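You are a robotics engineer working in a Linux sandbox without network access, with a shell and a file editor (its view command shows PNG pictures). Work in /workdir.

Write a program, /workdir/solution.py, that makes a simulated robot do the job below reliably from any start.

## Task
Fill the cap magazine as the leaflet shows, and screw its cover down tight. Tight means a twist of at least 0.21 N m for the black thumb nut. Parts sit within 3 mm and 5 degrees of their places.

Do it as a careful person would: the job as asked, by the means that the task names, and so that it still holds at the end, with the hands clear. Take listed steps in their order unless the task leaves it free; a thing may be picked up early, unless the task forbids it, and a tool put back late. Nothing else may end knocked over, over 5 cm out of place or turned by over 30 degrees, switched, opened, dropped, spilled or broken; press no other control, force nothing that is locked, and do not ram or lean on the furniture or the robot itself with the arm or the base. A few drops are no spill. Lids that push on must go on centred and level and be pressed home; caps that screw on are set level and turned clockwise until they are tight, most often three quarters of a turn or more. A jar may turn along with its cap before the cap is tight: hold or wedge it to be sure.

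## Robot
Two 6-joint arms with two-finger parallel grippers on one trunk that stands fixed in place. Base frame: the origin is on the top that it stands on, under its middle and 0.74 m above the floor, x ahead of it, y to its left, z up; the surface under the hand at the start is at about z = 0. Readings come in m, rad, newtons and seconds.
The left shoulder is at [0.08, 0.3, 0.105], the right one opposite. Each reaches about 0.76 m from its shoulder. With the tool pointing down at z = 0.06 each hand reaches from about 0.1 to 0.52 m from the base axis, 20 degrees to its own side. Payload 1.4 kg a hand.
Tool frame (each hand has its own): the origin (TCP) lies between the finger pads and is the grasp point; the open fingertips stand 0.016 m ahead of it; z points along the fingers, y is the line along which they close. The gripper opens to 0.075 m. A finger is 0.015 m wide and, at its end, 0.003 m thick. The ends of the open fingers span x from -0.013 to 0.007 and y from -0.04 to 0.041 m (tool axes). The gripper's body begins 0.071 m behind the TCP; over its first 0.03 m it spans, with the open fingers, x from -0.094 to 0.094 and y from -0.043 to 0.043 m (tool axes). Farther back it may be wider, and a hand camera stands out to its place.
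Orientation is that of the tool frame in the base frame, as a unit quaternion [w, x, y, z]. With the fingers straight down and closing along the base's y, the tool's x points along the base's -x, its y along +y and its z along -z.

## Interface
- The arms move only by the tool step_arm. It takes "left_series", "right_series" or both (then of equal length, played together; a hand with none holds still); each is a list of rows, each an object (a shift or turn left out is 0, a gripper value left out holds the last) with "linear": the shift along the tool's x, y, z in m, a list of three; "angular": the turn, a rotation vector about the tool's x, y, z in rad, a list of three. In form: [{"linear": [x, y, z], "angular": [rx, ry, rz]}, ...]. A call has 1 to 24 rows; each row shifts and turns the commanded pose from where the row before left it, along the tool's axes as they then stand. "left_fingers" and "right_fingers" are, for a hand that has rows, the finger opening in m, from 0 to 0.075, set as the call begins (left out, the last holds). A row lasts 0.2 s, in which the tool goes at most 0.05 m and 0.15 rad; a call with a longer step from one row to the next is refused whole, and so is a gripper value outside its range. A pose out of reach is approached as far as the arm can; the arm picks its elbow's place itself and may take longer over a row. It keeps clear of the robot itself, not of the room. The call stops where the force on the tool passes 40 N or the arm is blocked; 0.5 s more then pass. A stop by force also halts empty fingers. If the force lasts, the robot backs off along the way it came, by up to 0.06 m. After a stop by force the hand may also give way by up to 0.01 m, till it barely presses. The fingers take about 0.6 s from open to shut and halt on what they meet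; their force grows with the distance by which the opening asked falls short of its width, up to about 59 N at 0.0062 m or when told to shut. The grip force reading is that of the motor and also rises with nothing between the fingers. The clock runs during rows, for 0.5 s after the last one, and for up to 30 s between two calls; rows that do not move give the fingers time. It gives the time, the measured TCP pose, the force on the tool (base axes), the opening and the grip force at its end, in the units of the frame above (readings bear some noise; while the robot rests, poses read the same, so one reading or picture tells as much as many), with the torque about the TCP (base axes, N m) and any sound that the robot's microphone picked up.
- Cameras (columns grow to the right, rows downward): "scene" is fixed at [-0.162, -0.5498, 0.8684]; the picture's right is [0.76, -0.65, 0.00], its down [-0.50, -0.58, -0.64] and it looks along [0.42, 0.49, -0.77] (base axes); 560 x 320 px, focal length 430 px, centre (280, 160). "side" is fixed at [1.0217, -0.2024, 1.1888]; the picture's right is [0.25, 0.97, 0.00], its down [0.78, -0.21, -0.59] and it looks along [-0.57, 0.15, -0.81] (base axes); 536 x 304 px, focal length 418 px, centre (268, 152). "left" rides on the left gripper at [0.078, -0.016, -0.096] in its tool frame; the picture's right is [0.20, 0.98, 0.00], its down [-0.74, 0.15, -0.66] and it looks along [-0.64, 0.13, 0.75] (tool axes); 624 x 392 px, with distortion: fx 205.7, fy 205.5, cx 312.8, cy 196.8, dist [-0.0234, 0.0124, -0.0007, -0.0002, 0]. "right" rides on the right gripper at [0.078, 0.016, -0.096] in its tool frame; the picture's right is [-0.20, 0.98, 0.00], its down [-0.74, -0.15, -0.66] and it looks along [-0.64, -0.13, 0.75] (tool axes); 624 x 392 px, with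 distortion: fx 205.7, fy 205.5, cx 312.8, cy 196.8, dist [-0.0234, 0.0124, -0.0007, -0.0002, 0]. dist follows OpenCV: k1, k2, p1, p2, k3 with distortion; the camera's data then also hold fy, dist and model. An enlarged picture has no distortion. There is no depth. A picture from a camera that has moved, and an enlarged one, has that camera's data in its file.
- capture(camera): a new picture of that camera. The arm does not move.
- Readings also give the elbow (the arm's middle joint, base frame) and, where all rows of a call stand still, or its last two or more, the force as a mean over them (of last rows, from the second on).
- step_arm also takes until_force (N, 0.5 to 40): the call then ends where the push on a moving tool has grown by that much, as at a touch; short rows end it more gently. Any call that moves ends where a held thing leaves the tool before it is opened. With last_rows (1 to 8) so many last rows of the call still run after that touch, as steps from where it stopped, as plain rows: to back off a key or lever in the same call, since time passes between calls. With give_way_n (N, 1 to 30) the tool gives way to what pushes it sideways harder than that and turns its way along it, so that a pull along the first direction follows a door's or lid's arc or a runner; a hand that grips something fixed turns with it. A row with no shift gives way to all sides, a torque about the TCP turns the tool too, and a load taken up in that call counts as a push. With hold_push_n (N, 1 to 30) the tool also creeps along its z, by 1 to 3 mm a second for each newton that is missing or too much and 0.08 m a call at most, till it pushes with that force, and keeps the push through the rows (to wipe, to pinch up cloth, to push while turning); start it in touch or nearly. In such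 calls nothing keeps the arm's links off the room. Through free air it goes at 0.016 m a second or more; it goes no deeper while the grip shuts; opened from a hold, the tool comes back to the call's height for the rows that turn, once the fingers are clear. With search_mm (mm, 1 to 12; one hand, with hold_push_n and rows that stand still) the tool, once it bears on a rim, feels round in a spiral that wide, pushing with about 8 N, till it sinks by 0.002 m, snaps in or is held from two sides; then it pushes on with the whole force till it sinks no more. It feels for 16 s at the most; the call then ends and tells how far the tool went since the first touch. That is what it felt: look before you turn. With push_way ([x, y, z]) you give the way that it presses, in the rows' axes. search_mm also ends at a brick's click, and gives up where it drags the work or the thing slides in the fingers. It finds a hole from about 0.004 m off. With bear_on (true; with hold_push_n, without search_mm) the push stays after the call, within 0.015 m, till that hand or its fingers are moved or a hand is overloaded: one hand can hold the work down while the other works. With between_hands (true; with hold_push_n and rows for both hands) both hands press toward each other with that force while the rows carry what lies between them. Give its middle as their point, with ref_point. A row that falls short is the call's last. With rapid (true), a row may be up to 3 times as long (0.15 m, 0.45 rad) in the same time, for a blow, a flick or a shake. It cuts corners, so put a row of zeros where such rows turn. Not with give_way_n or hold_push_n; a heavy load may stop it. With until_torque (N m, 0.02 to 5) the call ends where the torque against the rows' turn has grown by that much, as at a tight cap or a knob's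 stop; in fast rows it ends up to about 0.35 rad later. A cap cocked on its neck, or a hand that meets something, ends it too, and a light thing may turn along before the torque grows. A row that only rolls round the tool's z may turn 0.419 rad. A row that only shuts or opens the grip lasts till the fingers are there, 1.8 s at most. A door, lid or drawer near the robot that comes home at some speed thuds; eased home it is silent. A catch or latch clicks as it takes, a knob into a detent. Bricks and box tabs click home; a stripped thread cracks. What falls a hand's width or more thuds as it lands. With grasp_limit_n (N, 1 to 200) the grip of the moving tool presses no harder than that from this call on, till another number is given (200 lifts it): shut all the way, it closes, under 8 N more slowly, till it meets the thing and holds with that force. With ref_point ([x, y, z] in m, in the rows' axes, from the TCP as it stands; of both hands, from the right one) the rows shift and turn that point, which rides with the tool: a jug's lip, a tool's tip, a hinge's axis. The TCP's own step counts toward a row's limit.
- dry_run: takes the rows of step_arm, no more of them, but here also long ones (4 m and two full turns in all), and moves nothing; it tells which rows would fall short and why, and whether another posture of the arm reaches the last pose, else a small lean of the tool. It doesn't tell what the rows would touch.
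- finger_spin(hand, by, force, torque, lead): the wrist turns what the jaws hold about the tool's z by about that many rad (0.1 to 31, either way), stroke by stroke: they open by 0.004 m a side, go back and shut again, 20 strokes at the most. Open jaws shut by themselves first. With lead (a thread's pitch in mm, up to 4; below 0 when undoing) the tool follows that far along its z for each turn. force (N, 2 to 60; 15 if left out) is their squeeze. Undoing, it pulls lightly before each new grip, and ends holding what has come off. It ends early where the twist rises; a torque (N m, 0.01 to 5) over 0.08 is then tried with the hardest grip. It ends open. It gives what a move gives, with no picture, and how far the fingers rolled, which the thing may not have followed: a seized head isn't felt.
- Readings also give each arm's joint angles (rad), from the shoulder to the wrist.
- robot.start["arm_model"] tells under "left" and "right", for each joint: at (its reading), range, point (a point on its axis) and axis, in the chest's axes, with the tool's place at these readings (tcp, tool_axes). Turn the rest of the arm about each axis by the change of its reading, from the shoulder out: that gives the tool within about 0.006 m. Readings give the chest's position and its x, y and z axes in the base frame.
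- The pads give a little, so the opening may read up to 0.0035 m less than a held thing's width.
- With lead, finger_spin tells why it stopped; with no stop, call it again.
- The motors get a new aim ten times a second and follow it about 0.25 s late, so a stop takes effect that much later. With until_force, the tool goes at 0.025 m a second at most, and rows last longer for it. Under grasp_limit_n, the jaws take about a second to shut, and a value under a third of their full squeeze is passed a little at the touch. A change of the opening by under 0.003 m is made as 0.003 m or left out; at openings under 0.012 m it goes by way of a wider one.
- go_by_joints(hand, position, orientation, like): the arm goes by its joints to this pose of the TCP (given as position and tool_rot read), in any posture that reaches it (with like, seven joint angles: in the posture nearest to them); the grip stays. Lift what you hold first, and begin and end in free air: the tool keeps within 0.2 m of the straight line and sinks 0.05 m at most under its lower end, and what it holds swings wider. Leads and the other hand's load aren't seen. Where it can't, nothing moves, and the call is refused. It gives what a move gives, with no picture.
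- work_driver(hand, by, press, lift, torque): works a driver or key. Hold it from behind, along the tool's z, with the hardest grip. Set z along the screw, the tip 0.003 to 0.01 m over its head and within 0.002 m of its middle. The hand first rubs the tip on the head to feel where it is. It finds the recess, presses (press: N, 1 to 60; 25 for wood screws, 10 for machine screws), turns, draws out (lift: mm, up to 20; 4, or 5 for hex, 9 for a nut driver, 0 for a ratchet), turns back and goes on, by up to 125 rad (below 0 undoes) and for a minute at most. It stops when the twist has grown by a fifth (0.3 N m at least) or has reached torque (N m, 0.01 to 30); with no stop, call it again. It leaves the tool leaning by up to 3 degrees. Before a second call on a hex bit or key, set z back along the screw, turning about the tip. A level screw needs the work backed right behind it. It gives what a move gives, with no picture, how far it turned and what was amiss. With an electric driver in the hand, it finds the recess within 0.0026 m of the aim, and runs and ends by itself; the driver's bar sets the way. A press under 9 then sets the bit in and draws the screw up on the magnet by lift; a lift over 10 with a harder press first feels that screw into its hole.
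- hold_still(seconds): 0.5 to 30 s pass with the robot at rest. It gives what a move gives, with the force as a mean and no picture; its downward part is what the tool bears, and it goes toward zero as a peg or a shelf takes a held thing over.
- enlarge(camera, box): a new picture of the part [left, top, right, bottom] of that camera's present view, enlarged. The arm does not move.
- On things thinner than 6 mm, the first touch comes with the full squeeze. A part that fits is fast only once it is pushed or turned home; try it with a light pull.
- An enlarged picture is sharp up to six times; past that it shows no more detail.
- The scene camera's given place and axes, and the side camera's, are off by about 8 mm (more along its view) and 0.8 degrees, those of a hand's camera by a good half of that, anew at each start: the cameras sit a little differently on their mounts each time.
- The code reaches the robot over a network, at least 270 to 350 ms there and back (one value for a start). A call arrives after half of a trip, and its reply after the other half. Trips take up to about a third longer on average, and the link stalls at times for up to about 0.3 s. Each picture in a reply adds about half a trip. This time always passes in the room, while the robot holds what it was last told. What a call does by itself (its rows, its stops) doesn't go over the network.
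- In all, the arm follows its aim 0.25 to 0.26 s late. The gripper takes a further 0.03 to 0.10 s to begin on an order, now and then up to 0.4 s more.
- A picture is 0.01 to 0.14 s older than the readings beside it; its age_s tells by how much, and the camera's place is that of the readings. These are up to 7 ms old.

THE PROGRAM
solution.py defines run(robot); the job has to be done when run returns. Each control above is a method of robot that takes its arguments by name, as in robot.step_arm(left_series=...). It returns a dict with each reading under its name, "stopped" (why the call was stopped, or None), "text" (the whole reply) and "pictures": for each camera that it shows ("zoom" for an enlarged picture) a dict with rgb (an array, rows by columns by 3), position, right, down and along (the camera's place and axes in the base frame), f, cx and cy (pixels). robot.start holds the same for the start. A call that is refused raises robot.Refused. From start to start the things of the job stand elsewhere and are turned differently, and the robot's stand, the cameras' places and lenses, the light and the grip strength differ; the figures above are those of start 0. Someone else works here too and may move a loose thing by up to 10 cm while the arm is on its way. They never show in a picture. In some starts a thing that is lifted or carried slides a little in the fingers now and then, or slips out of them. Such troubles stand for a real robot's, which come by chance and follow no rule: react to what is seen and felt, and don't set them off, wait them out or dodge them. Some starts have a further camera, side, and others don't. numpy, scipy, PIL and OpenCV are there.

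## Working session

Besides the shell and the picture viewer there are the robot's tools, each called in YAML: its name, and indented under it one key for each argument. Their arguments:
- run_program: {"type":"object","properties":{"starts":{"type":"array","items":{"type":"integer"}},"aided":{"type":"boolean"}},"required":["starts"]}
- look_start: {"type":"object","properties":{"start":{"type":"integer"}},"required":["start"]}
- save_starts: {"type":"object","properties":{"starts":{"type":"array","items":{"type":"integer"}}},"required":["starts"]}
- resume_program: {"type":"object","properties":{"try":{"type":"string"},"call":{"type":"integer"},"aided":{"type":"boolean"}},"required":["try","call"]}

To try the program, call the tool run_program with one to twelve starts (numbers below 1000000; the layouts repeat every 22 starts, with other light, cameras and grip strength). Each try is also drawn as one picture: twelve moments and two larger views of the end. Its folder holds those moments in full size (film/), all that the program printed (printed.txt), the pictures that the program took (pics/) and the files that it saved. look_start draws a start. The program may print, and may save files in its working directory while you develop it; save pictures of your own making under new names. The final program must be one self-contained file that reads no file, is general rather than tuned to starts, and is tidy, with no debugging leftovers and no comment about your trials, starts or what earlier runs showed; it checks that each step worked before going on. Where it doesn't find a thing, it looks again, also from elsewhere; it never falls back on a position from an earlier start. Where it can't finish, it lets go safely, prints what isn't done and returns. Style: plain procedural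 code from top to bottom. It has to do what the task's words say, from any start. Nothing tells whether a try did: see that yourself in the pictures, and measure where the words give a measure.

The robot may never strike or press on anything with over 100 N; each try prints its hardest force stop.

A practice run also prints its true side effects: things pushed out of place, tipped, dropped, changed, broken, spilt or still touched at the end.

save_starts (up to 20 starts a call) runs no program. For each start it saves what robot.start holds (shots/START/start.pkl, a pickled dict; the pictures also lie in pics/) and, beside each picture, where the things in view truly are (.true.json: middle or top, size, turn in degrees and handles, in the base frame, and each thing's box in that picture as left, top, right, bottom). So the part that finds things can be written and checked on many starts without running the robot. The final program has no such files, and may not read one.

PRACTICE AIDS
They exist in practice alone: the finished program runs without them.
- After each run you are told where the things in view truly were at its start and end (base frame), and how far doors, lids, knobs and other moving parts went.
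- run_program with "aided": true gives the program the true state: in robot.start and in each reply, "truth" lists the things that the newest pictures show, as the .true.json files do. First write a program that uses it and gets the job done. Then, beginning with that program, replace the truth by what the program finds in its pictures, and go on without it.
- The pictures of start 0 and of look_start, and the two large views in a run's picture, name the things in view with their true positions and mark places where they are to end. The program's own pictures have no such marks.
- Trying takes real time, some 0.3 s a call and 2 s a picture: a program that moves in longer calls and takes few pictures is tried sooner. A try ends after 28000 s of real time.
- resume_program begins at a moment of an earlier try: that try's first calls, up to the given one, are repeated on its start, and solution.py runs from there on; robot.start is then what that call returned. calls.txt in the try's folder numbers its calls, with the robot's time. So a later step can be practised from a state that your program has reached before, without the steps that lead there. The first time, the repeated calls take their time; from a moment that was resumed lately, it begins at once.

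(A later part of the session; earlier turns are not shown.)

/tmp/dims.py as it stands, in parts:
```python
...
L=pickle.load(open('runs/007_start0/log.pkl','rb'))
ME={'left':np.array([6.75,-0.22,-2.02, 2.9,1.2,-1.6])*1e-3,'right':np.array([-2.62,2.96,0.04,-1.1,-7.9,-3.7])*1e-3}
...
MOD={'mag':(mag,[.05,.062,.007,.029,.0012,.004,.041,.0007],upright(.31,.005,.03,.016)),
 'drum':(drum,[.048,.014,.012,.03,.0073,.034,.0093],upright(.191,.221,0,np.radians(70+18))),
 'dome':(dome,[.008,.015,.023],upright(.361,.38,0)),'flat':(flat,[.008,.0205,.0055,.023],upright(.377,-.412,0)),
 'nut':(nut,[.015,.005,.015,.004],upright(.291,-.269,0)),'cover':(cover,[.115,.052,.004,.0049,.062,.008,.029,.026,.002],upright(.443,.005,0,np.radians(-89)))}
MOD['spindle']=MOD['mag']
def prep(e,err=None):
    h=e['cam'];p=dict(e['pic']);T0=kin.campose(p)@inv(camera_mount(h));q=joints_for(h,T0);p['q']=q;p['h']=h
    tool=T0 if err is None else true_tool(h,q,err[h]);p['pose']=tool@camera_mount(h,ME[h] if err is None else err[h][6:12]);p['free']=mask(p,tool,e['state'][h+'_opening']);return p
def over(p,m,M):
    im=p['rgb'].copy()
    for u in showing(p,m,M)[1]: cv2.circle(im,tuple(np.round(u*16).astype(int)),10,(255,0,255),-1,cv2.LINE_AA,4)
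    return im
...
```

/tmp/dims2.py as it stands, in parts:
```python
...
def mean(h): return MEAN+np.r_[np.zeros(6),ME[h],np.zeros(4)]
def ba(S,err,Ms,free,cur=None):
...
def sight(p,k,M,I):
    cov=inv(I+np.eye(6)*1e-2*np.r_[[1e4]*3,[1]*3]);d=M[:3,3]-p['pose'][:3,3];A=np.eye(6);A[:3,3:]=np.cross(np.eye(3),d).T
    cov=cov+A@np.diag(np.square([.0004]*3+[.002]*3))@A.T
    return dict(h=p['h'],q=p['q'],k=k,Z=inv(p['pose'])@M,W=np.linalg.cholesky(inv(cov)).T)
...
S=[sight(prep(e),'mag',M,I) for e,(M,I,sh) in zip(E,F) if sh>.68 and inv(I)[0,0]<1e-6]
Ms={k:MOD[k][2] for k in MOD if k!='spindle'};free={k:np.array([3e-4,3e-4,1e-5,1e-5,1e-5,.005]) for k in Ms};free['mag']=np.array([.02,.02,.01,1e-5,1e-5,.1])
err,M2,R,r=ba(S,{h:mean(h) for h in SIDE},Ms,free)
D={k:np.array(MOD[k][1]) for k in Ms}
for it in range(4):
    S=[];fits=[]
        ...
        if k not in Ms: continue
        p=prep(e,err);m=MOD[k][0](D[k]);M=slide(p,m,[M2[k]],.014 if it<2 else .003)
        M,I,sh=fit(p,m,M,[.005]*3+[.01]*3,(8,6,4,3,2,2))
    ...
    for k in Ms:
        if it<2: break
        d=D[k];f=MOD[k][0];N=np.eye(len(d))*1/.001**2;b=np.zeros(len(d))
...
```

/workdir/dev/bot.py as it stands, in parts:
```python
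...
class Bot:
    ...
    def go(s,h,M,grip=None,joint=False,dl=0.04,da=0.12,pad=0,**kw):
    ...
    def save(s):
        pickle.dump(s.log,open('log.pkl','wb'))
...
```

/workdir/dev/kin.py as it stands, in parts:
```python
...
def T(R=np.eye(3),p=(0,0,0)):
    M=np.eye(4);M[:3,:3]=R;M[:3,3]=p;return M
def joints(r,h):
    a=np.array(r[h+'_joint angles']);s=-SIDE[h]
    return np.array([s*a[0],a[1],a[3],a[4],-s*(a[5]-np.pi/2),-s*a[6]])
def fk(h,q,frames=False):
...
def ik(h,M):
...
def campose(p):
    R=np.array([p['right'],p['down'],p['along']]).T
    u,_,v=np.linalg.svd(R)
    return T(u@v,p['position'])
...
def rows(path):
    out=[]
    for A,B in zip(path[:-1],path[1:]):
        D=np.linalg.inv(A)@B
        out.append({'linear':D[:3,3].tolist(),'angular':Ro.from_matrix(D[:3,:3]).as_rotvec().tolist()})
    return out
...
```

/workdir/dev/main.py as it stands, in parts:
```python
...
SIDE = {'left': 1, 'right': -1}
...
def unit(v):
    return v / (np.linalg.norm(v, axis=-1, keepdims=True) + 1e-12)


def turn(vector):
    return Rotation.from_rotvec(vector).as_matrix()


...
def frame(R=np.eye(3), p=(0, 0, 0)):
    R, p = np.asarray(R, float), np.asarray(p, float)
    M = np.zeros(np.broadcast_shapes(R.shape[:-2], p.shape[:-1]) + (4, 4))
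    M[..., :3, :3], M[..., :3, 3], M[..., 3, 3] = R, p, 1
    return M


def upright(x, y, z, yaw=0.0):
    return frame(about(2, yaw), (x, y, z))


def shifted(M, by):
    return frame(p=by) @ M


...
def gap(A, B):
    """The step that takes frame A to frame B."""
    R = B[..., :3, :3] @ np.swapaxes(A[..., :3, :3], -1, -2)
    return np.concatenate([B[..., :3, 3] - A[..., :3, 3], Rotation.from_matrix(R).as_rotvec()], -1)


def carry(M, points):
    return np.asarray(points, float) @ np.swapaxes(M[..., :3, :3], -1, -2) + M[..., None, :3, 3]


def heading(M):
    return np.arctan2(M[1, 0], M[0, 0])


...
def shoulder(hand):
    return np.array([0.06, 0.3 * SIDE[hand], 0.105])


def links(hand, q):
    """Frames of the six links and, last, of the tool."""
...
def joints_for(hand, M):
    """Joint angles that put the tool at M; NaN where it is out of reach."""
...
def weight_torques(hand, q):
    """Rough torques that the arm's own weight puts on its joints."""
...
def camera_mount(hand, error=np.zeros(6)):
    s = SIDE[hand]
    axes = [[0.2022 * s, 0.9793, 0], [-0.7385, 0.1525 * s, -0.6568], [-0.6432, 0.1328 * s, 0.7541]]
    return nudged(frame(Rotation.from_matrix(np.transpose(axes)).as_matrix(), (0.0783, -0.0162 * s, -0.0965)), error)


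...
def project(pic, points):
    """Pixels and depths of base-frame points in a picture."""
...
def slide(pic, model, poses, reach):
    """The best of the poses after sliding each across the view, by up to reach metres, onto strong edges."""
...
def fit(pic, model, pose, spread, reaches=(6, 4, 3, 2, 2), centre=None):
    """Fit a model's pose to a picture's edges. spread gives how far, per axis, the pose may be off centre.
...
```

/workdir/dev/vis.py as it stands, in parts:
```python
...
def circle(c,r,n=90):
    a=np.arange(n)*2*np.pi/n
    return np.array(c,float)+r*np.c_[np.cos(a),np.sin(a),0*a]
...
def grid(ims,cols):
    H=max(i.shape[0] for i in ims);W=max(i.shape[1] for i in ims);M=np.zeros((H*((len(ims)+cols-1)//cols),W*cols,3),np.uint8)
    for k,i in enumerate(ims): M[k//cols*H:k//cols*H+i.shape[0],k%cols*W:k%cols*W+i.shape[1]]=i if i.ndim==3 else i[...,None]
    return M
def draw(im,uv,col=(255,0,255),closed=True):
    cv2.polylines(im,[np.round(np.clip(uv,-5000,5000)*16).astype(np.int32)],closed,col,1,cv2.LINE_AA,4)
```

View /tmp/m.png

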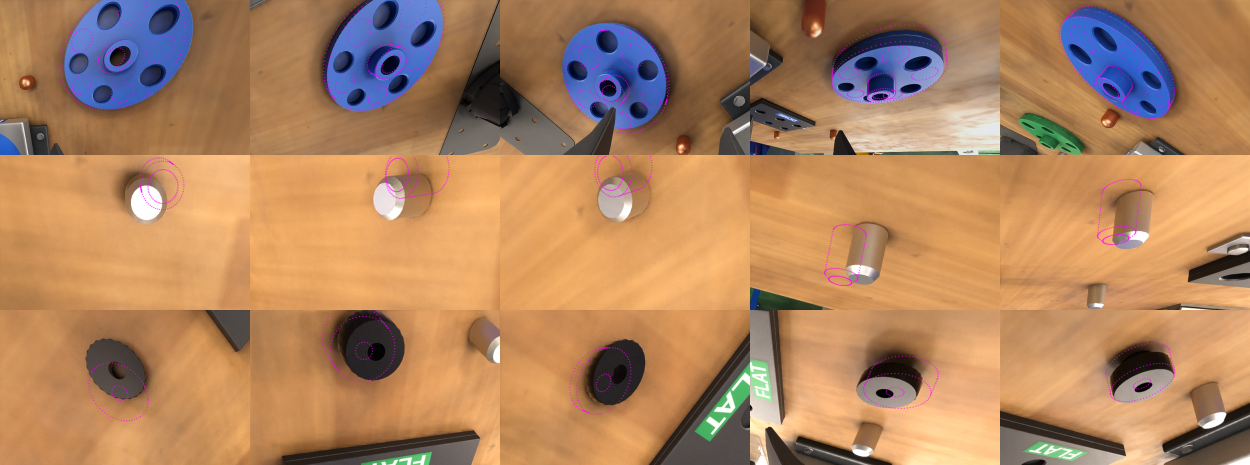

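```bash
cd /workdir && python3 - <<'E'
s=open('/tmp/dims2.py').read()
a=s.index("for it in range(4):")
open('/tmp/ba.py','w').write(s[:a])
E
cat > /tmp/b.py <<'E'
import sys;sys.path.insert(0,'/tmp')
from ba import *
fits=[]
for e in L:
    k={'spindle':'mag'}.get(e['tag'],e['tag'])
    if k not in Ms or e['tag']=='mag': continue
    p=prep(e,err);m=MOD[k][0](D[k]);M=slide(p,m,[M2[k]@upright(0,0,0,a) for a in (np.arange(12)*np.pi/30 if k=='drum' else [0])],.02)
    M,I,sh=fit(p,m,M,[.005]*3+[.01]*3,(8,6,4,3,2,2))
    print(k,round(sh,2),gap(M2[k],M)*1e3)
    if sh>.5: S.append(sight(p,k,M,I))
free['drum'][5]=1
err,M2,R,r=ba(S,err,Ms,free)
for s,g in zip(sorted(S,key=lambda s:s['h']),R):
    if s['k']!='mag' and s['h']=='right': print(s['k'],g*1e3)
print(M2['mag'][:3,3],np.degrees(heading(M2['drum'])))
E
python3 /tmp/b.py
```

```text
[ 0.   10.4   6.32  1.17 -0.15  0.  ] [ 0.   10.55  6.4   1.19 -0.15  0.  ]
mag 0.85 [-0.16  0.17  0.16 -6.57 -1.33 -0.79]
mag 0.72 [-0.1   0.04 -0.91 10.95  1.62 -0.32]
mag 0.66 [ 0.16  0.7  -0.56  6.    8.18  0.08]
mag 0.83 [ 0.29  1.04 -1.52  1.15  2.92  1.07]
mag 0.69 [-0.86 -0.81  1.15 -3.78  1.4   0.17]
drum 0.82 [  5.91   6.05   1.43   5.27   2.93 632.72]
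drum 0.92 [  6.71   5.13   0.23   3.98  -0.71 635.49]
drum 0.9 [  7.64   5.16   1.91   4.92  -1.03 630.49]
drum 0.88 [  7.44   3.91   1.59  -1.73  -0.15 631.24]
drum 0.79 [  6.4    5.78   0.27   5.58   3.98 633.69]
dome 1.0 [ 5.83  7.18 -2.7  -0.87 -6.77  0.03]
dome 0.99 [ 7.33  9.1  -1.64  4.88 -9.73 -0.71]
dome 1.0 [ 6.77  8.32 -1.8   3.85 -8.21 -0.07]
dome 0.93 [ 4.69  6.36  1.02 -1.25  1.23 -0.29]
dome 0.78 [ 5.04  7.25  0.28 -1.17  1.34 -0.25]
cover 0.96 [ 9.65  7.17  0.13 -5.82  1.   15.62]
cover 0.89 [10.19  8.49 -1.12 -5.08  2.78 17.55]
cover 0.77 [ 9.54  5.51  1.4  -5.51  6.43 13.91]
cover 0.75 [ 8.17 10.23  0.2  -2.36 -1.55 14.54]
cover 0.32 [-2.07 11.35 -3.69  0.19 -3.16  3.51]
flat 0.25 [17.64  3.24 -0.1  -0.46 -0.92 -0.02]
flat 0.52 [ 9.45  4.5   8.45  8.28 -5.59  0.09]
flat 0.48 [12.17  5.3   8.22  0.13 -2.62 -0.01]
flat 0.64 [16.24  4.67  0.64 -3.29 -0.73  0.01]
flat 0.51 [ 6.12 -1.42  1.59 -3.68  5.83 -0.  ]
nut 0.8 [12.52  3.65 -3.53  0.91  1.79 -0.37]
nut 0.31 [ 9.13  1.2   4.83  1.66 -0.42 -0.  ]
nut 0.61 [15.72  4.08 -7.41 -7.   11.41  0.25]
nut 0.29 [13.02 -2.71  3.25  1.39 -1.13  0.06]
nut 0.46 [ 12.45   3.12  -1.06 -12.44   4.9   -0.07]
flat [  3.16   6.05   2.64  29.29 -29.83 -13.48]
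flat [  5.59   4.8    0.37  -2.43 -17.34 -12.61]
flat [  0.34   7.24   0.31   6.2   -2.39 -16.16]
nut [  9.06   7.73  -8.91   2.61 -12.7  -21.47]
nut [  8.12   9.09 -11.76 -11.77  12.36 -21.61]
[0.3  0.   0.03] 123.13021293294258
```

```bash
cd /workdir && cat > /tmp/b.py <<'E'
import sys;sys.path.insert(0,'/tmp')
from ba import *
ims=[]
for e in L:
    k=e['tag']
    if k not in ('flat','nut'): continue
    p=prep(e,err);m=MOD[k][0](D[k]);ray=unit(M2[k][:3,3]-p['pose'][:3,3]);M=slide(p,m,[shifted(M2[k],ray*d) for d in np.arange(-.02,.021,.005)],.02)
    M,I,sh=fit(p,m,M,[.005]*3+[.01]*3,(8,6,4,3,2,2))
    print(k,round(sh,2),gap(M2[k],M)*1e3,ray)
    u=project(p,M[:3,3]+(0,0,.01))[0];im=over(p,m,M);ims.append(cv2.getRectSubPix(im,(250,250),tuple(u)))
vis.save(vis.grid(ims,5))
E
python3 /tmp/b.py
```

```text
[ 0.   10.4   6.32  1.17 -0.15  0.  ] [ 0.   10.55  6.4   1.19 -0.15  0.  ]
flat 0.64 [15.7   3.51 -0.6  -1.34  2.19 -0.  ] [-0.13  0.09 -0.99]
flat 0.68 [15.02  4.38  1.06 -3.11 -5.95 -0.05] [ 0.53  0.01 -0.85]
flat 0.63 [15.74  4.01 -0.11 -5.84  0.41  0.03] [ 0.32 -0.15 -0.93]
flat 0.62 [16.22  4.76  0.67 -1.43  0.25 -0.04] [ 0.15 -0.88 -0.45]
flat 0.73 [14.88  3.63 -2.28  3.37 -8.23  0.  ] [ 0.74  0.47 -0.49]
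nut 0.8 [12.51  3.63 -3.19  0.9   2.22 -0.43] [-0.09  0.07 -0.99]
nut 0.34 [ 8.35  1.65  5.26 -1.48 -3.97 -0.26] [ 0.37  0.37 -0.85]
nut 0.6 [15.92  4.12 -7.71 -7.45  8.46  0.27] [ 0.38  0.15 -0.92]
nut 0.67 [12.85 11.24 -5.48 -0.25 -2.73  0.6 ] [-0.12  0.78 -0.62]
nut 0.73 [15.87 10.84 -5.06 -2.16  0.85 -0.31] [ 0.31  0.8  -0.51]
```

View /tmp/m.png

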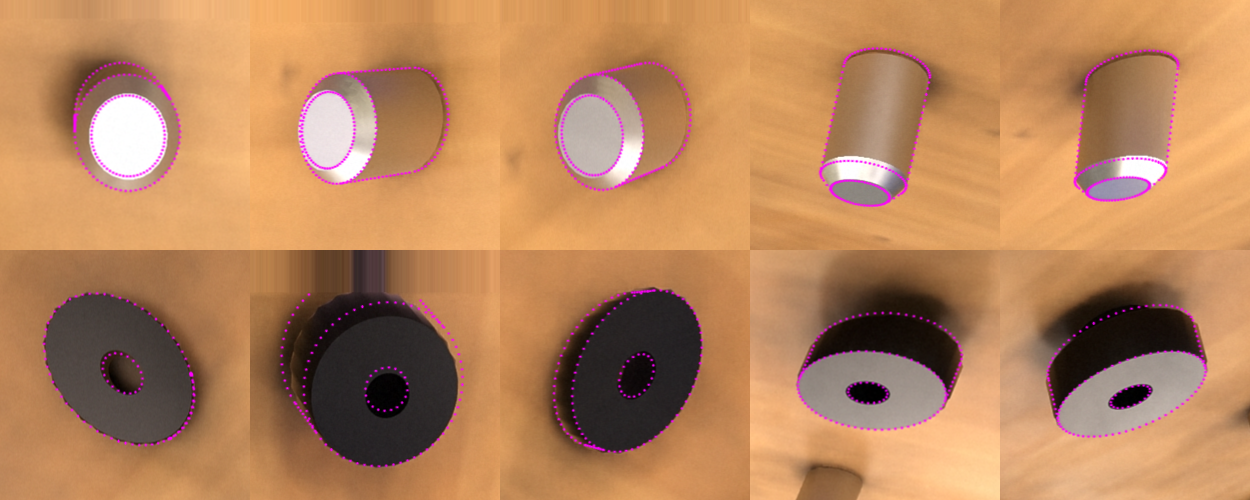

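```bash
cd /workdir && python3 - <<'E'
s=open('/tmp/dims.py').read().replace("np.radians(70+18)","np.radians(124)").replace("[.008,.0205,.0055,.023]","[.008,.020,.006,.023]").replace("[.015,.005,.015,.004]","[.0143,.005,.015,.004]").replace("[.008,.015,.023]","[.008,.0145,.023]")
open('/tmp/dims.py','w').write(s)
s=open('/tmp/dims2.py').read()
s=s.replace("M=slide(p,m,[M2[k]],.014 if it<2 else .003)","ray=unit(M2[k][:3,3]-p['pose'][:3,3]);M=slide(p,m,[shifted(M2[k],ray*d) for d in (np.arange(-.02,.021,.005) if it==0 else (-.002,0,.002))],.02 if it==0 else .005)")
s=s.replace("if it<2: break","if it<1: break").replace("[3e-4,3e-4,1e-5,1e-5,1e-5,.005]","[3e-4,3e-4,1e-5,1e-5,1e-5,.02]").replace("for it in range(4):","for it in range(5):").replace("it==3","it==4")
open('/tmp/dims2.py','w').write(s)
E
time python3 /tmp/dims2.py
```

```text
[ 0.   10.4   6.32  1.17 -0.15  0.  ] [ 0.   10.55  6.4   1.19 -0.15  0.  ]
56 mag [301.6    0.97  30.96] -0.006245881589449582 mad [1.3  1.1  0.9  6.84 5.43 4.68]
57 mag [301.41   0.77  31.19] -0.006966406527127835 mad [1.06 1.16 0.9  5.63 4.95 2.15]
57 mag [301.97   1.07  30.7 ] -0.005377460677911321 mad [1.36 0.94 0.67 5.   4.16 2.23]
56 mag [302.01   0.95  30.32] -0.005286268398459933 mad [1.32 0.88 0.55 4.47 4.41 1.59]
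drum 0.85 [ 0.14  3.03  1.42 -0.26  3.32 -1.02]
drum 0.95 [ 1.28  0.71  0.23  0.66 -0.41  0.02]
drum 0.9 [ 2.67  3.63  0.72  0.96 -1.31 -6.18]
drum 0.92 [ 2.61  1.9   0.31 -4.08  0.68 -3.61]
drum 0.81 [ 1.23  0.31 -0.42  4.58  2.5   0.31]
flat 0.97 [ 3.46  3.04  3.23 -2.04 -2.73 -0.04]
flat 0.91 [ 4.1   5.08  0.62  8.31 -5.35 -0.02]
flat 0.8 [ 2.32  5.01  1.37  6.21 -3.42 -0.1 ]
flat 0.96 [ 5.6   5.83  0.34 -5.04 -7.36  0.24]
flat 0.93 [ 3.56  9.12 -0.93 -2.98  5.47  0.23]
nut 0.11 [ 5.5   0.74 -1.1  -0.07 -0.08  0.  ]
nut 0.73 [-3.17  2.66  3.28 -5.42  4.69  0.03]
nut 0.3 [ 1.9   5.35  0.27 -1.28 -2.43  0.09]
nut 0.78 [ 3.52  1.07 -1.4   4.28 -3.12 -0.36]
nut 0.8 [-0.42  0.89 -0.86 -1.72  5.58 -0.03]
56 mag [302.07   1.18  29.83] -0.004849599027576901 mad [1.22 0.79 0.49 4.12 4.39 1.65]
mag [50.08 62.35  6.99 30.71  1.03  3.86 41.49  0.86]
drum [48.1  13.44 11.89 29.45  7.3  34.2   9.38]
dome [ 7.88 14.07 22.56]
flat [ 7.87 18.98  5.75 22.07]
nut [13.84  7.47 16.32  4.09]
cover [115.04  51.94   3.9    4.41  62.19   7.04  28.8   24.71  -0.79]
[-1.5  -1.19  1.38 -1.82  2.83 -0.38] [ 6.86 -0.27 -2.35  2.15  0.62 -1.46] [ 1.17 -1.09  5.81  9.52]
[ 0.34 -3.52  1.88 -3.67  2.4   3.24] [-2.41  3.5  -0.28 -0.09 -9.44 -5.37] [ 3.79  1.89  3.13 16.6 ]
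mag [ -7.93  -3.82  -0.17   0.     0.   -20.85]
drum [  0.8    0.82  -0.    -0.     0.   -11.5 ]
dome [ 1.29 -0.06  0.    0.    0.   -2.1 ]
flat [ 0.59  0.8   0.   -0.    0.   -0.25]
nut [ 0.13  0.42 -0.   -0.    0.    0.03]
cover [ 0.71 -0.03 -0.   -0.    0.   -1.86]
real	0m36.331s
user	0m34.442s
sys	0m2.110s
```

```bash
cd /workdir && cat > /tmp/b.py <<'E'
import sys;sys.path.insert(0,'/tmp')
from ba import *
S=[]
for i,e in enumerate(L):
    k={'spindle':'mag'}.get(e['tag'],e['tag'])
    if k not in Ms or k=='nut': continue
    p=prep(e,err);m=MOD[k][0](D[k]);ray=unit(M2[k][:3,3]-p['pose'][:3,3]);M=slide(p,m,[shifted(M2[k],ray*d) for d in (np.arange(-.01,.011,.005) if k!='mag' else[0])],.02)
    M,I,sh=fit(p,m,M,[.005]*3+[.01]*3,(8,6,4,3,2,2))
    if sh>.6:
        s=sight(p,k,M,I);s['prev']=joints_for(p['h'],L[i-1]['cmd'][p['h']]);s['cmd']=joints_for(p['h'],e['cmd'][p['h']]);S.append(s)
pickle.dump((S,Ms,err,M2),open('/tmp/S.pkl','wb'))
E
python3 /tmp/b.py; cat > /tmp/c.py <<'E'
import sys;sys.path.insert(0,'/tmp')
from dims import *
S,Ms,err,M2=pickle.load(open('/tmp/S.pkl','rb'))
def tool(h,q,e,dirn):
    tau=weight_torques(h,q);q=q+e[:6]+tau*np.r_[0,e[12:16],0]+e[16:22]*dirn+e[22:28]*q+np.tanh(tau/.1)*np.r_[0,0,0,e[28:30],0]
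    F=links(h,q);M=frame(turn(e[33:36]),shoulder(h)+e[30:33])@frame(p=-shoulder(h))@F[0]
    for j in range(1,7):
        M=M@frame(turn(e[54+3*j-3:54+3*j]),e[36+3*j-3:36+3*j])@inv(F[j-1])@F[j]
    return M
base=np.r_[[.04]*6,[.0004]*3,[.002]*3,.002,.003,.008,.008,[1e-6]*56]
groups={'none':[],'backlash':[(16,22,.01)],'gain':[(22,28,.02)],'gravsign':[(28,30,.01)],'basepos':[(30,33,.005)],'basetilt':[(33,36,.01)],'linkpos':[(36,54,.003)],'linkrot':[(54,72,.005)],'mount':[(6,9,.003),(9,12,.01)]}
for h in SIDE:
  ss=[s for s in S if s['h']==h];Q=np.array([s['q'] for s in ss]);Z=np.array([s['Z'] for s in ss]);W=np.array([s['W'] for s in ss]);dirn=np.sign(np.array([s['cmd']-s['prev'] for s in ss]))
  for name,g in groups.items():
    sd=base.copy()
    for a,b,v in g: sd[a:b]=v
    act=np.flatnonzero(sd>1e-5);m0=np.r_[np.zeros(6),ME[h],np.zeros(60)]
    def res(x,raw=False):
        e=m0.copy();e[act]+=x[4:]*sd[act];M=dict(Ms,mag=upright(.302+x[0]*1e-3,x[1]*1e-3,.03+x[2]*1e-3,x[3]*1e-3))
        g=gap(np.array([M[s['k']] for s in ss]),tool(h,Q,e,dirn)@camera_mount(h,e[6:12])@Z);g[[s['k'] in('drum',) for s in ss],5]=0
        return (g,e) if raw else np.r_[np.einsum('nij,nj->ni',W,g).ravel(),x[4:]]
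    r=least_squares(res,np.zeros(4+len(act)),method='lm');g_,e=res(r.x,True)
    print(h,name,round(2*r.cost),len(ss)*6,'mag',r.x[:4],'rms',g_.std(0)[:3]*1e3,*[e[a:b]*1e3 for a,b,v in g if b-a<10])
E
python3 /tmp/c.py
```

```text
[ 0.   10.4   6.32  1.17 -0.15  0.  ] [ 0.   10.55  6.4   1.19 -0.15  0.  ]
left none 805 204 mag [-2.18  2.19  1.35 -7.47] rms [1.69 1.39 0.77]
left backlash 737 204 mag [-2.18  1.91  1.37 -7.53] rms [1.61 1.31 0.85] [-0.79 -0.37 -1.2  -1.86 -1.63 -1.55]
left gain 761 204 mag [-2.57  2.09  1.54 -7.61] rms [1.59 1.31 0.76] [ 5.62  1.62  1.99  1.85 -4.01 -1.5 ]
left gravsign 766 204 mag [-2.44  2.46  1.35 -7.47] rms [1.6  1.32 0.77] [2.93 5.65]
left basepos 263 204 mag [-2.27 -0.09  0.92 -1.71] rms [0.65 0.55 0.79] [-5.67 -3.24 -1.73]
left basetilt 781 204 mag [-2.2   1.99  0.98 -6.32] rms [1.72 1.42 0.7 ] [ 2.99 -3.03 -1.56]
left linkpos 595 204 mag [-2.36  1.76  1.42 -4.2 ] rms [1.42 1.34 0.69]
left linkrot 699 204 mag [-2.02  1.64  1.21 -6.06] rms [1.53 1.3  0.78]
left mount 803 204 mag [-2.17  2.2   1.35 -7.41] rms [1.69 1.4  0.77] [ 7.15 -0.21 -2.43] [ 1.67 -0.74 -1.34]
right none 462 108 mag [ 8.71 -8.44  5.02 -9.83] rms [1.27 1.11 0.85]
right backlash 450 108 mag [ 8.69 -8.36  5.14 -9.66] rms [1.25 1.13 0.84] [-0.68  0.16 -0.93 -1.18 -0.59 -0.07]
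right gain 337 108 mag [ 1.28 -3.58  4.44 10.28] rms [1.22 0.94 0.8 ] [ 20.07   9.14  -9.13 -25.38  -7.5   -4.67]
right gravsign 449 108 mag [ 8.56 -8.3   5.03 -9.17] rms [1.25 1.11 0.82] [-2.03  5.26]
right basepos 130 108 mag [ 2.86  2.22  2.61 -9.19] rms [0.47 0.49 0.67] [-11.68   2.77   2.72]
right basetilt 442 108 mag [  9.18  -8.46   4.65 -10.88] rms [1.3  1.13 0.79] [-0.28 -8.76 -1.54]
right linkpos 184 108 mag [  7.49 -10.42   2.98  -9.11] rms [0.83 0.95 0.58]
right linkrot 390 108 mag [  7.85  -6.63   4.64 -10.46] rms [1.18 1.03 0.91]
right mount 375 108 mag [ 9.17 -8.32  5.35 -8.65] rms [1.15 1.1  0.96] [-3.6   3.73 -4.93] [-1.62 -7.76 -9.71]
```

```bash
cd /workdir && sed -i 's/^groups=/base[30:33]=.008\ngroups=/' /tmp/c.py && python3 /tmp/c.py
```

```text
left none 262 204 mag [-2.28 -0.09  0.92 -1.7 ] rms [0.65 0.55 0.79]
left backlash 218 204 mag [-2.56 -0.09  0.83 -2.35] rms [0.53 0.48 0.78] [-1.79  0.07  0.36 -0.73 -0.57 -0.92]
left gain 253 204 mag [-2.34 -0.01  1.01 -1.33] rms [0.66 0.56 0.78] [-0.33  3.81  1.57 -2.71 -3.54 -1.01]
left gravsign 244 204 mag [-2.37  0.02  0.96 -1.78] rms [0.56 0.47 0.78] [1.84 4.24]
left basepos 263 204 mag [-2.27 -0.09  0.92 -1.71] rms [0.65 0.55 0.79] [-5.67 -3.24 -1.73]
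left basetilt 236 204 mag [-2.41 -0.27  0.49 -0.65] rms [0.67 0.51 0.66] [ 3.37 -2.99 -0.91]
left linkpos 218 204 mag [-2.45 -0.34  1.45 -1.65] rms [0.65 0.51 0.65]
left linkrot 253 204 mag [-2.18 -0.06  0.88 -0.93] rms [0.62 0.54 0.79]
left mount 259 204 mag [-2.29 -0.17  0.93 -1.71] rms [0.64 0.55 0.78] [ 7.01 -0.03 -1.09] [ 3.74 -0.22 -1.19]
right none 126 108 mag [ 1.09  2.05  2.59 -5.  ] rms [0.47 0.49 0.67]
right backlash 94 108 mag [ 1.05  2.63  2.67 -5.3 ] rms [0.35 0.34 0.63] [-1.7   0.63 -0.28 -0.89 -0.52 -0.9 ]
right gain 117 108 mag [ 1.63  1.56  2.37 -6.81] rms [0.5  0.51 0.65] [-2.08 -6.   -2.43 -3.58 -4.03 -1.55]
right gravsign 125 108 mag [ 0.98  2.02  2.61 -4.75] rms [0.45 0.51 0.68] [1.03 0.7 ]
right basepos 130 108 mag [ 2.86  2.22  2.61 -9.19] rms [0.47 0.49 0.67] [-11.68   2.77   2.72]
right basetilt 90 108 mag [ 1.7   2.47  1.02 -7.9 ] rms [0.44 0.51 0.39] [-3.78 -9.88 -1.18]
right linkpos 100 108 mag [ 1.42  0.75  2.99 -4.77] rms [0.5  0.53 0.47]
right linkrot 118 108 mag [ 1.22  2.16  2.69 -4.4 ] rms [0.45 0.54 0.68]
right mount 117 108 mag [ 1.1   2.41  2.75 -4.57] rms [0.47 0.49 0.64] [-2.9   3.69  0.57] [ 0.81 -6.47 -9.31]
```

```bash
cd /workdir && cat > solution.py <<'E'
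import sys;sys.path.insert(0,'/workdir/dev')
from bot import *
def qread(r,h):
    q=joints(r,h);J=np.array([(fk(h,q+1e-6*d)[:3,3]-fk(h,q)[:3,3])/1e-6 for d in np.eye(6)]).T
    return q+np.linalg.solve(J.T@J/5e-5**2+np.eye(6)/3e-4**2,J.T@(r[h+'_position']-fk(h,q)[:3,3])/5e-5**2)
def run(robot):
    b=Bot(robot);h='left';rng=np.random.default_rng(0);f=open('out.txt','a')
    def play(Q,**k):
        P=[b.cmd[h]]+[fk(h,q) for q in Q];b.last=robot.step_arm(left_series=rows(P),**k);b.cmd[h]=P[-1];return qread(b.last,h)
    M=tool((0.3,0.15,0.11),-0.4);b.go(h,M,joint=True);q0=ik(h,M)
    for s in(1,-1):
        for k in list(range(0,21,2)):
            c=q0+s*(k-(0 if s>0 else 20))*1e-3;q=play([c]);print('ramp',((c-q0)*1e3)[0].round(),((q-q0)*1e3).round(1),file=f)
    for A,n,rep in((.014,8,1),(.02,12,1),(.014,8,2),(.02,22,1)):
        E=[]
        for k in range(6):
            c=q0+rng.normal(0,.004,6);q=play([c+A*(-1)**i*(1-i/n) for i in range(n+1) for _ in range(rep)]);E.append(np.r_[q-c,fk(h,q)[:3,3]-fk(h,c)[:3,3]]*1e3)
        print('dither',A,n,rep,np.mean(E,0).round(1),np.std(E,0).round(1),file=f)
    q=qread(b.last,h);print('t',b.last['t'],file=f);b.last=robot.hold_still(seconds=5);print('creep',((qread(b.last,h)-q)*1e3).round(1),file=f)
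    M=tool((0.28,0.31,0.04),0);b.go(h,M,joint=True,grip=0.0)
    for k in range(12):
        r=b.go(h,tool((0.28,0.31,0.03-0.003*k),0),pad=2)
        print('press',0.03-0.003*k,r['left_position'],r.get('left_mean force'),file=f)
        if r['stopped']: break
    b.go(h,M)
    for uf in(3,6):
        r=robot.step_arm(left_series=[{'linear':[0,0,.004]}]*10,until_force=uf);print(r['text'],file=f)
        r=robot.step_arm(left_series=[{'linear':[0,0,-.01]}]*2);print(r['left_position'],file=f)
    r=robot.step_arm(left_series=[{'linear':[0,0,.01]}]+[{'linear':[0,0,0]}]*10,hold_push_n=6);print(r['text'],file=f)
    r=robot.step_arm(left_series=[{'linear':[0,0,-.01]}]*2);print(r['left_position'],file=f)
E
```

```text
(no output)
```

run_program:
  starts: [0]

```text
start 0: the program ran to its end; ended at 157 s after 68 calls; force stops 0; side effects: none; picture: runs/008_start0/film.png
truly, at the start (base frame, m): blue drum middle [0.191, 0.221, 0.015], turned 70.0 degrees; domed weld cap middle [0.518, 0.323, 0.011], turned 180.0 degrees; domed weld cap middle [0.525, 0.225, 0.011], turned -154.0 degrees; domed weld cap middle [0.198, 0.128, 0.011], turned 166.0 degrees; domed weld cap middle [0.361, 0.38, 0.011], turned -142.0 degrees; domed weld cap middle [0.528, 0.076, 0.011], turned -11.0 degrees; green drum middle [0.135, -0.068, 0.015], turned -99.0 degrees; flat weld cap middle [0.286, -0.199, 0.011], turned 97.0 degrees; flat weld cap middle [0.377, -0.412, 0.011], turned -137.0 degrees; flat weld cap middle [0.524, -0.354, 0.011], turned 76.0 degrees; flat weld cap middle [0.149, -0.183, 0.011], turned -4.0 degrees; clear magazine cover middle [0.443, 0.005, 0.013], turned -89.0 degrees; black thumb nut middle [0.237, -0.383, 0.008], turned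 175.0 degrees; black thumb nut middle [0.291, -0.269, 0.008], turned 102.0 degrees; leaflet middle [0.654, -0.025, 0.133], turned -90.0 degrees
truly, at the end (base frame, m): blue drum middle [0.191, 0.221, 0.015], turned 70.0 degrees; domed weld cap middle [0.518, 0.323, 0.011], turned 180.0 degrees; domed weld cap middle [0.525, 0.225, 0.011], turned -154.0 degrees; domed weld cap middle [0.198, 0.128, 0.011], turned 166.0 degrees; domed weld cap middle [0.361, 0.38, 0.011], turned -142.0 degrees; domed weld cap middle [0.528, 0.076, 0.011], turned -11.0 degrees; green drum middle [0.135, -0.068, 0.015], turned -99.0 degrees; flat weld cap middle [0.286, -0.199, 0.011], turned 97.0 degrees; flat weld cap middle [0.377, -0.412, 0.011], turned -137.0 degrees; flat weld cap middle [0.524, -0.354, 0.011], turned 76.0 degrees; flat weld cap middle [0.149, -0.183, 0.011], turned -4.0 degrees; clear magazine cover middle [0.443, 0.005, 0.013], turned -89.0 degrees; black thumb nut middle [0.237, -0.383, 0.008], turned 175.0 degrees; black thumb nut middle [0.291, -0.269, 0.008], turned 102.0 degrees; leaflet middle [0.654, -0.025, 0.133], turned -90.0 degrees
```

```bash
cd /workdir && grep -v '^left t' $(ls -d runs/* | tail -1)/out.txt | cut -c1-260
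```

```text
ramp 0.0 [  6.5   6.2   1.4   1.7  -4.7 -13.3]
ramp 2.0 [ 6.7  1.7  9.2  0.9 -1.6 -6.4]
ramp 4.0 [ 5.5  0.3 13.2  2.2  3.3  2.6]
ramp 6.0 [ 7.3  1.1 13.2  1.6  4.6  2.8]
ramp 8.0 [ 9.6  2.9 13.6  2.1  2.8  3.8]
ramp 10.0 [12.1  2.3 15.1  2.2  3.1  3.7]
ramp 12.0 [ 8.6  6.  14.5  9.  10.3 12.6]
ramp 14.0 [10.1  5.9 16.3  7.7 10.1 10.7]
ramp 16.0 [12.  11.9 16.1 15.6 10.  14.7]
ramp 18.0 [13.2 13.  19.4 12.8 16.1 16.7]
ramp 20.0 [16.7 14.  19.6 18.  15.8 16.8]
ramp 20.0 [16.1 14.2 19.6 17.8 15.4 16.9]
ramp 18.0 [16.5 15.2 18.3 17.6 13.7 14.8]
ramp 16.0 [13.4 14.6 18.6 18.5 14.3 17.6]
ramp 14.0 [13.5 14.4 18.4 16.4 14.3 16.6]
ramp 12.0 [16.  11.1 17.3 12.6 10.6 12.6]
ramp 10.0 [12.4 11.1 14.7 14.1 12.2 12.7]
ramp 8.0 [11.8  6.7 14.4  5.2  4.9  9.8]
ramp 6.0 [ 7.3  7.2 12.9  7.1  8.6  7.8]
ramp 4.0 [ 4.3  7.7 11.3  6.   7.8  7.5]
ramp 2.0 [ 0.1  6.1 10.7  2.   7.7  5.6]
ramp 0.0 [ 1.6  6.1  8.6  0.8  0.4 -1.4]
dither 0.014 8 1 [-0.5  1.1 -1.9  0.9  0.5 -1.5  0.2 -0.1  0.1] [2.6 1.9 2.3 2.  1.4 2.1 0.6 0.5 0.3]
dither 0.02 12 1 [-1.7  1.6  1.  -2.3 -0.5 -0.6 -0.  -0.6 -0.7] [2.5 1.9 3.1 2.9 1.3 2.3 0.5 0.8 0.5]
dither 0.014 8 2 [-1.6  2.5 -1.7  1.6  0.8 -1.1 -0.1 -0.3 -0.3] [2.9 3.5 3.6 3.2 1.1 1.7 0.8 1.2 0.5]
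dither 0.02 22 1 [-5.2  3.8 -1.6 -0.3 -0.2  1.1 -0.4 -1.6 -0.7] [1.6 2.1 3.1 3.3 1.2 2.  0.5 0.6 0.6]
t 119.9
creep [-0.2 -0.2 -0.2 -0.  -0.1  0. ]
press 0.03 [0.2805, 0.3077, 0.0294] [-0.26, -0.64, 1.78]
press 0.027 [0.2804, 0.3079, 0.0263] [0.27, 0.03, 1.61]
press 0.024 [0.2794, 0.3077, 0.0237] [1.17, -0.87, 1.05]
press 0.020999999999999998 [0.2796, 0.3079, 0.0213] [0.05, -0.42, 1.43]
press 0.018 [0.2796, 0.3078, 0.0189] [0.03, -0.52, 1.25]
press 0.015 [0.2802, 0.3086, 0.0158] [0.42, -1.08, 4.71]
press 0.011999999999999997 [0.2802, 0.3086, 0.0157] [0.02, -0.56, 5.04]
press 0.008999999999999998 [0.2803, 0.3083, 0.0156] [-0.21, 0.13, 6.7]
press 0.005999999999999998 [0.2803, 0.3085, 0.0155] [0.06, -0.73, 9.59]
press 0.002999999999999999 [0.2803, 0.3083, 0.0154] [0.18, -0.38, 11.94]
press 0.0 [0.2803, 0.3083, 0.0153] [-0.56, -0.25, 15.34]
press -0.0030000000000000027 [0.2801, 0.3082, 0.0153] [1.36, -0.78, 18.49]
t: 147.1
left_position: [0.2801, 0.3083, 0.0356]
left_tool_rot: [-0.001, 0.002, 1.0, 0.003]
left_force: [-1.3, -0.4, -0.3]
left_wrist_torque: [0.01, 0.0, 0.01]
left_opening: 0.0
left_gripper_force: 45.5
left_joint angles: [-0.028, 0.038, 0.0, 2.15, 0.955, 1.576, -0.033]
left_elbow: [0.0901, 0.301, 0.369]
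right_position: [0.3957, -0.2966, 0.1252]
right_tool_rot: [-0.019, 0.006, 1.0, 0.001]
right_force: [0.0, -0.4, 0.4]
right_wrist_torque: [0.02, 0.02, -0.03]
right_opening: 0.075
right_gripper_force: 0.0
right_joint angles: [0.007, 0.463, 0.0, 1.262, 1.456, 1.567, 0.019]
right_elbow: [0.1978, -0.299, 0.341]
left joints allow a turn about the tool's z of: [2.094, -2.269]
chest position: [0.0, -0.0, 0.105]
chest axes: [[1.0, 0.0, 0.0], [0.0, 1.0, 0.0], [0.0, 0.0, 1.0]]
stopped in row 3 (left hand): the force on the tool changed by as much as was asked; the commanded pose now lies on the row's line, as far along as the tool got
[0.2807, 0.3081, 0.0531]
t: 151.1
left_position: [0.2794, 0.3075, 0.0172]
left_tool_rot: [0.001, 0.003, 1.0, 0.002]
left_force: [-0.3, 0.9, 3.2]
left_wrist_torque: [0.0, 0.13, -0.03]
left_opening: 0.0
left_gripper_force: 45.5
left_joint angles: [-0.026, 0.063, 0.0, 2.204, 0.873, 1.574, -0.031]
left_elbow: [0.096, 0.3011, 0.3691]
right_position: [0.3957, -0.2966, 0.1252]
right_tool_rot: [-0.019, 0.006, 1.0, 0.001]
right_force: [0.3, -0.4, -0.1]
right_wrist_torque: [0.04, 0.01, 0.02]
right_opening: 0.075
right_gripper_force: 0.1
right_joint angles: [0.007, 0.463, 0.0, 1.262, 1.456, 1.567, 0.019]
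right_elbow: [0.1978, -0.299, 0.341]
left joints allow a turn about the tool's z of: [2.094, -2.269]
chest position: [0.0, -0.0, 0.105]
chest axes: [[1.0, 0.0, 0.0], [0.0, 1.0, 0.0], [0.0, 0.0, 1.0]]
[0.2799, 0.3087, 0.0336]
t: 155.3
left_position: [0.2801, 0.3084, 0.0156]
left_tool_rot: [0.001, 0.002, 1.0, 0.002]
left_force: [1.4, -0.8, 8.7]
left_mean force: [0.77, -0.68, 6.37]
left_wrist_torque: [0.03, 0.05, 0.01]
left_opening: 0.0
left_gripper_force: 46.1
left_joint angles: [-0.03, 0.068, 0.0, 2.206, 0.867, 1.574, -0.033]
left_elbow: [0.098, 0.301, 0.3681]
right_position: [0.3957, -0.2966, 0.1252]
right_tool_rot: [-0.019, 0.006, 1.0, 0.001]
right_force: [0.0, 0.1, -0.2]
right_mean force: [0.21, -0.08, 0.13]
right_wrist_torque: [0.02, -0.01, -0.02]
right_opening: 0.075
right_gripper_force: 0.1
right_joint angles: [0.007, 0.463, 0.0, 1.262, 1.456, 1.567, 0.019]
right_elbow: [0.1978, -0.299, 0.341]
left joints allow a turn about the tool's z of: [2.094, -2.269]
chest position: [0.0, -0.0, 0.105]
chest axes: [[1.0, 0.0, 0.0001], [0.0, 1.0, 0.0001], [-0.0001, -0.0001, 1.0]]
[0.2783, 0.3089, 0.0246]
```

```bash
cd /workdir && cat > /tmp/b.py <<'E'
import sys;sys.path.insert(0,'/workdir/dev')
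from main import *
import pickle,vis,kin,json
ims=[]
for s,c in((0,'side'),(0,'scene'),(3,'scene'),(7,'scene'),(10,'scene'),(13,'scene')):
    p=dict(pickle.load(open(f'shots/{s}/start.pkl','rb'))['pictures'][c]);p['pose']=kin.campose(p);im=p['rgb'].copy()
    vis.draw(im,project(p,[(0,0,0),(0,0,.8)])[0],closed=False);vis.draw(im,project(p,vis.circle((0,0,0),.05))[0])
    for y in(.3,-.3): vis.draw(im,project(p,vis.circle((.06,y,0.06),.045))[0])
    T=json.load(open(f'shots/{s}/pics/000_{c}.true.json'));T=T if isinstance(T,list) else T['things']
    for t in T:
        if t['name']=='leaflet':
            M=upright(*t['centre'][:2],0,np.radians(t['yaw']+90));vis.draw(im,project(p,carry(M,[(-.0965,-.21,0),(-.0965,.21,0),(.0965,.21,0),(.0965,-.21,0)]))[0],(0,255,255))
            vis.draw(im,project(p,carry(M,[(-.0965,-.21,0),(-.0965,.21,0),(.04,.21,.265),(.04,-.21,.265)]))[0],(255,0,0))
    ims.append(im)
vis.save(vis.grid(ims,2))
E
python3 /tmp/b.py
```

```text
(no output)
```

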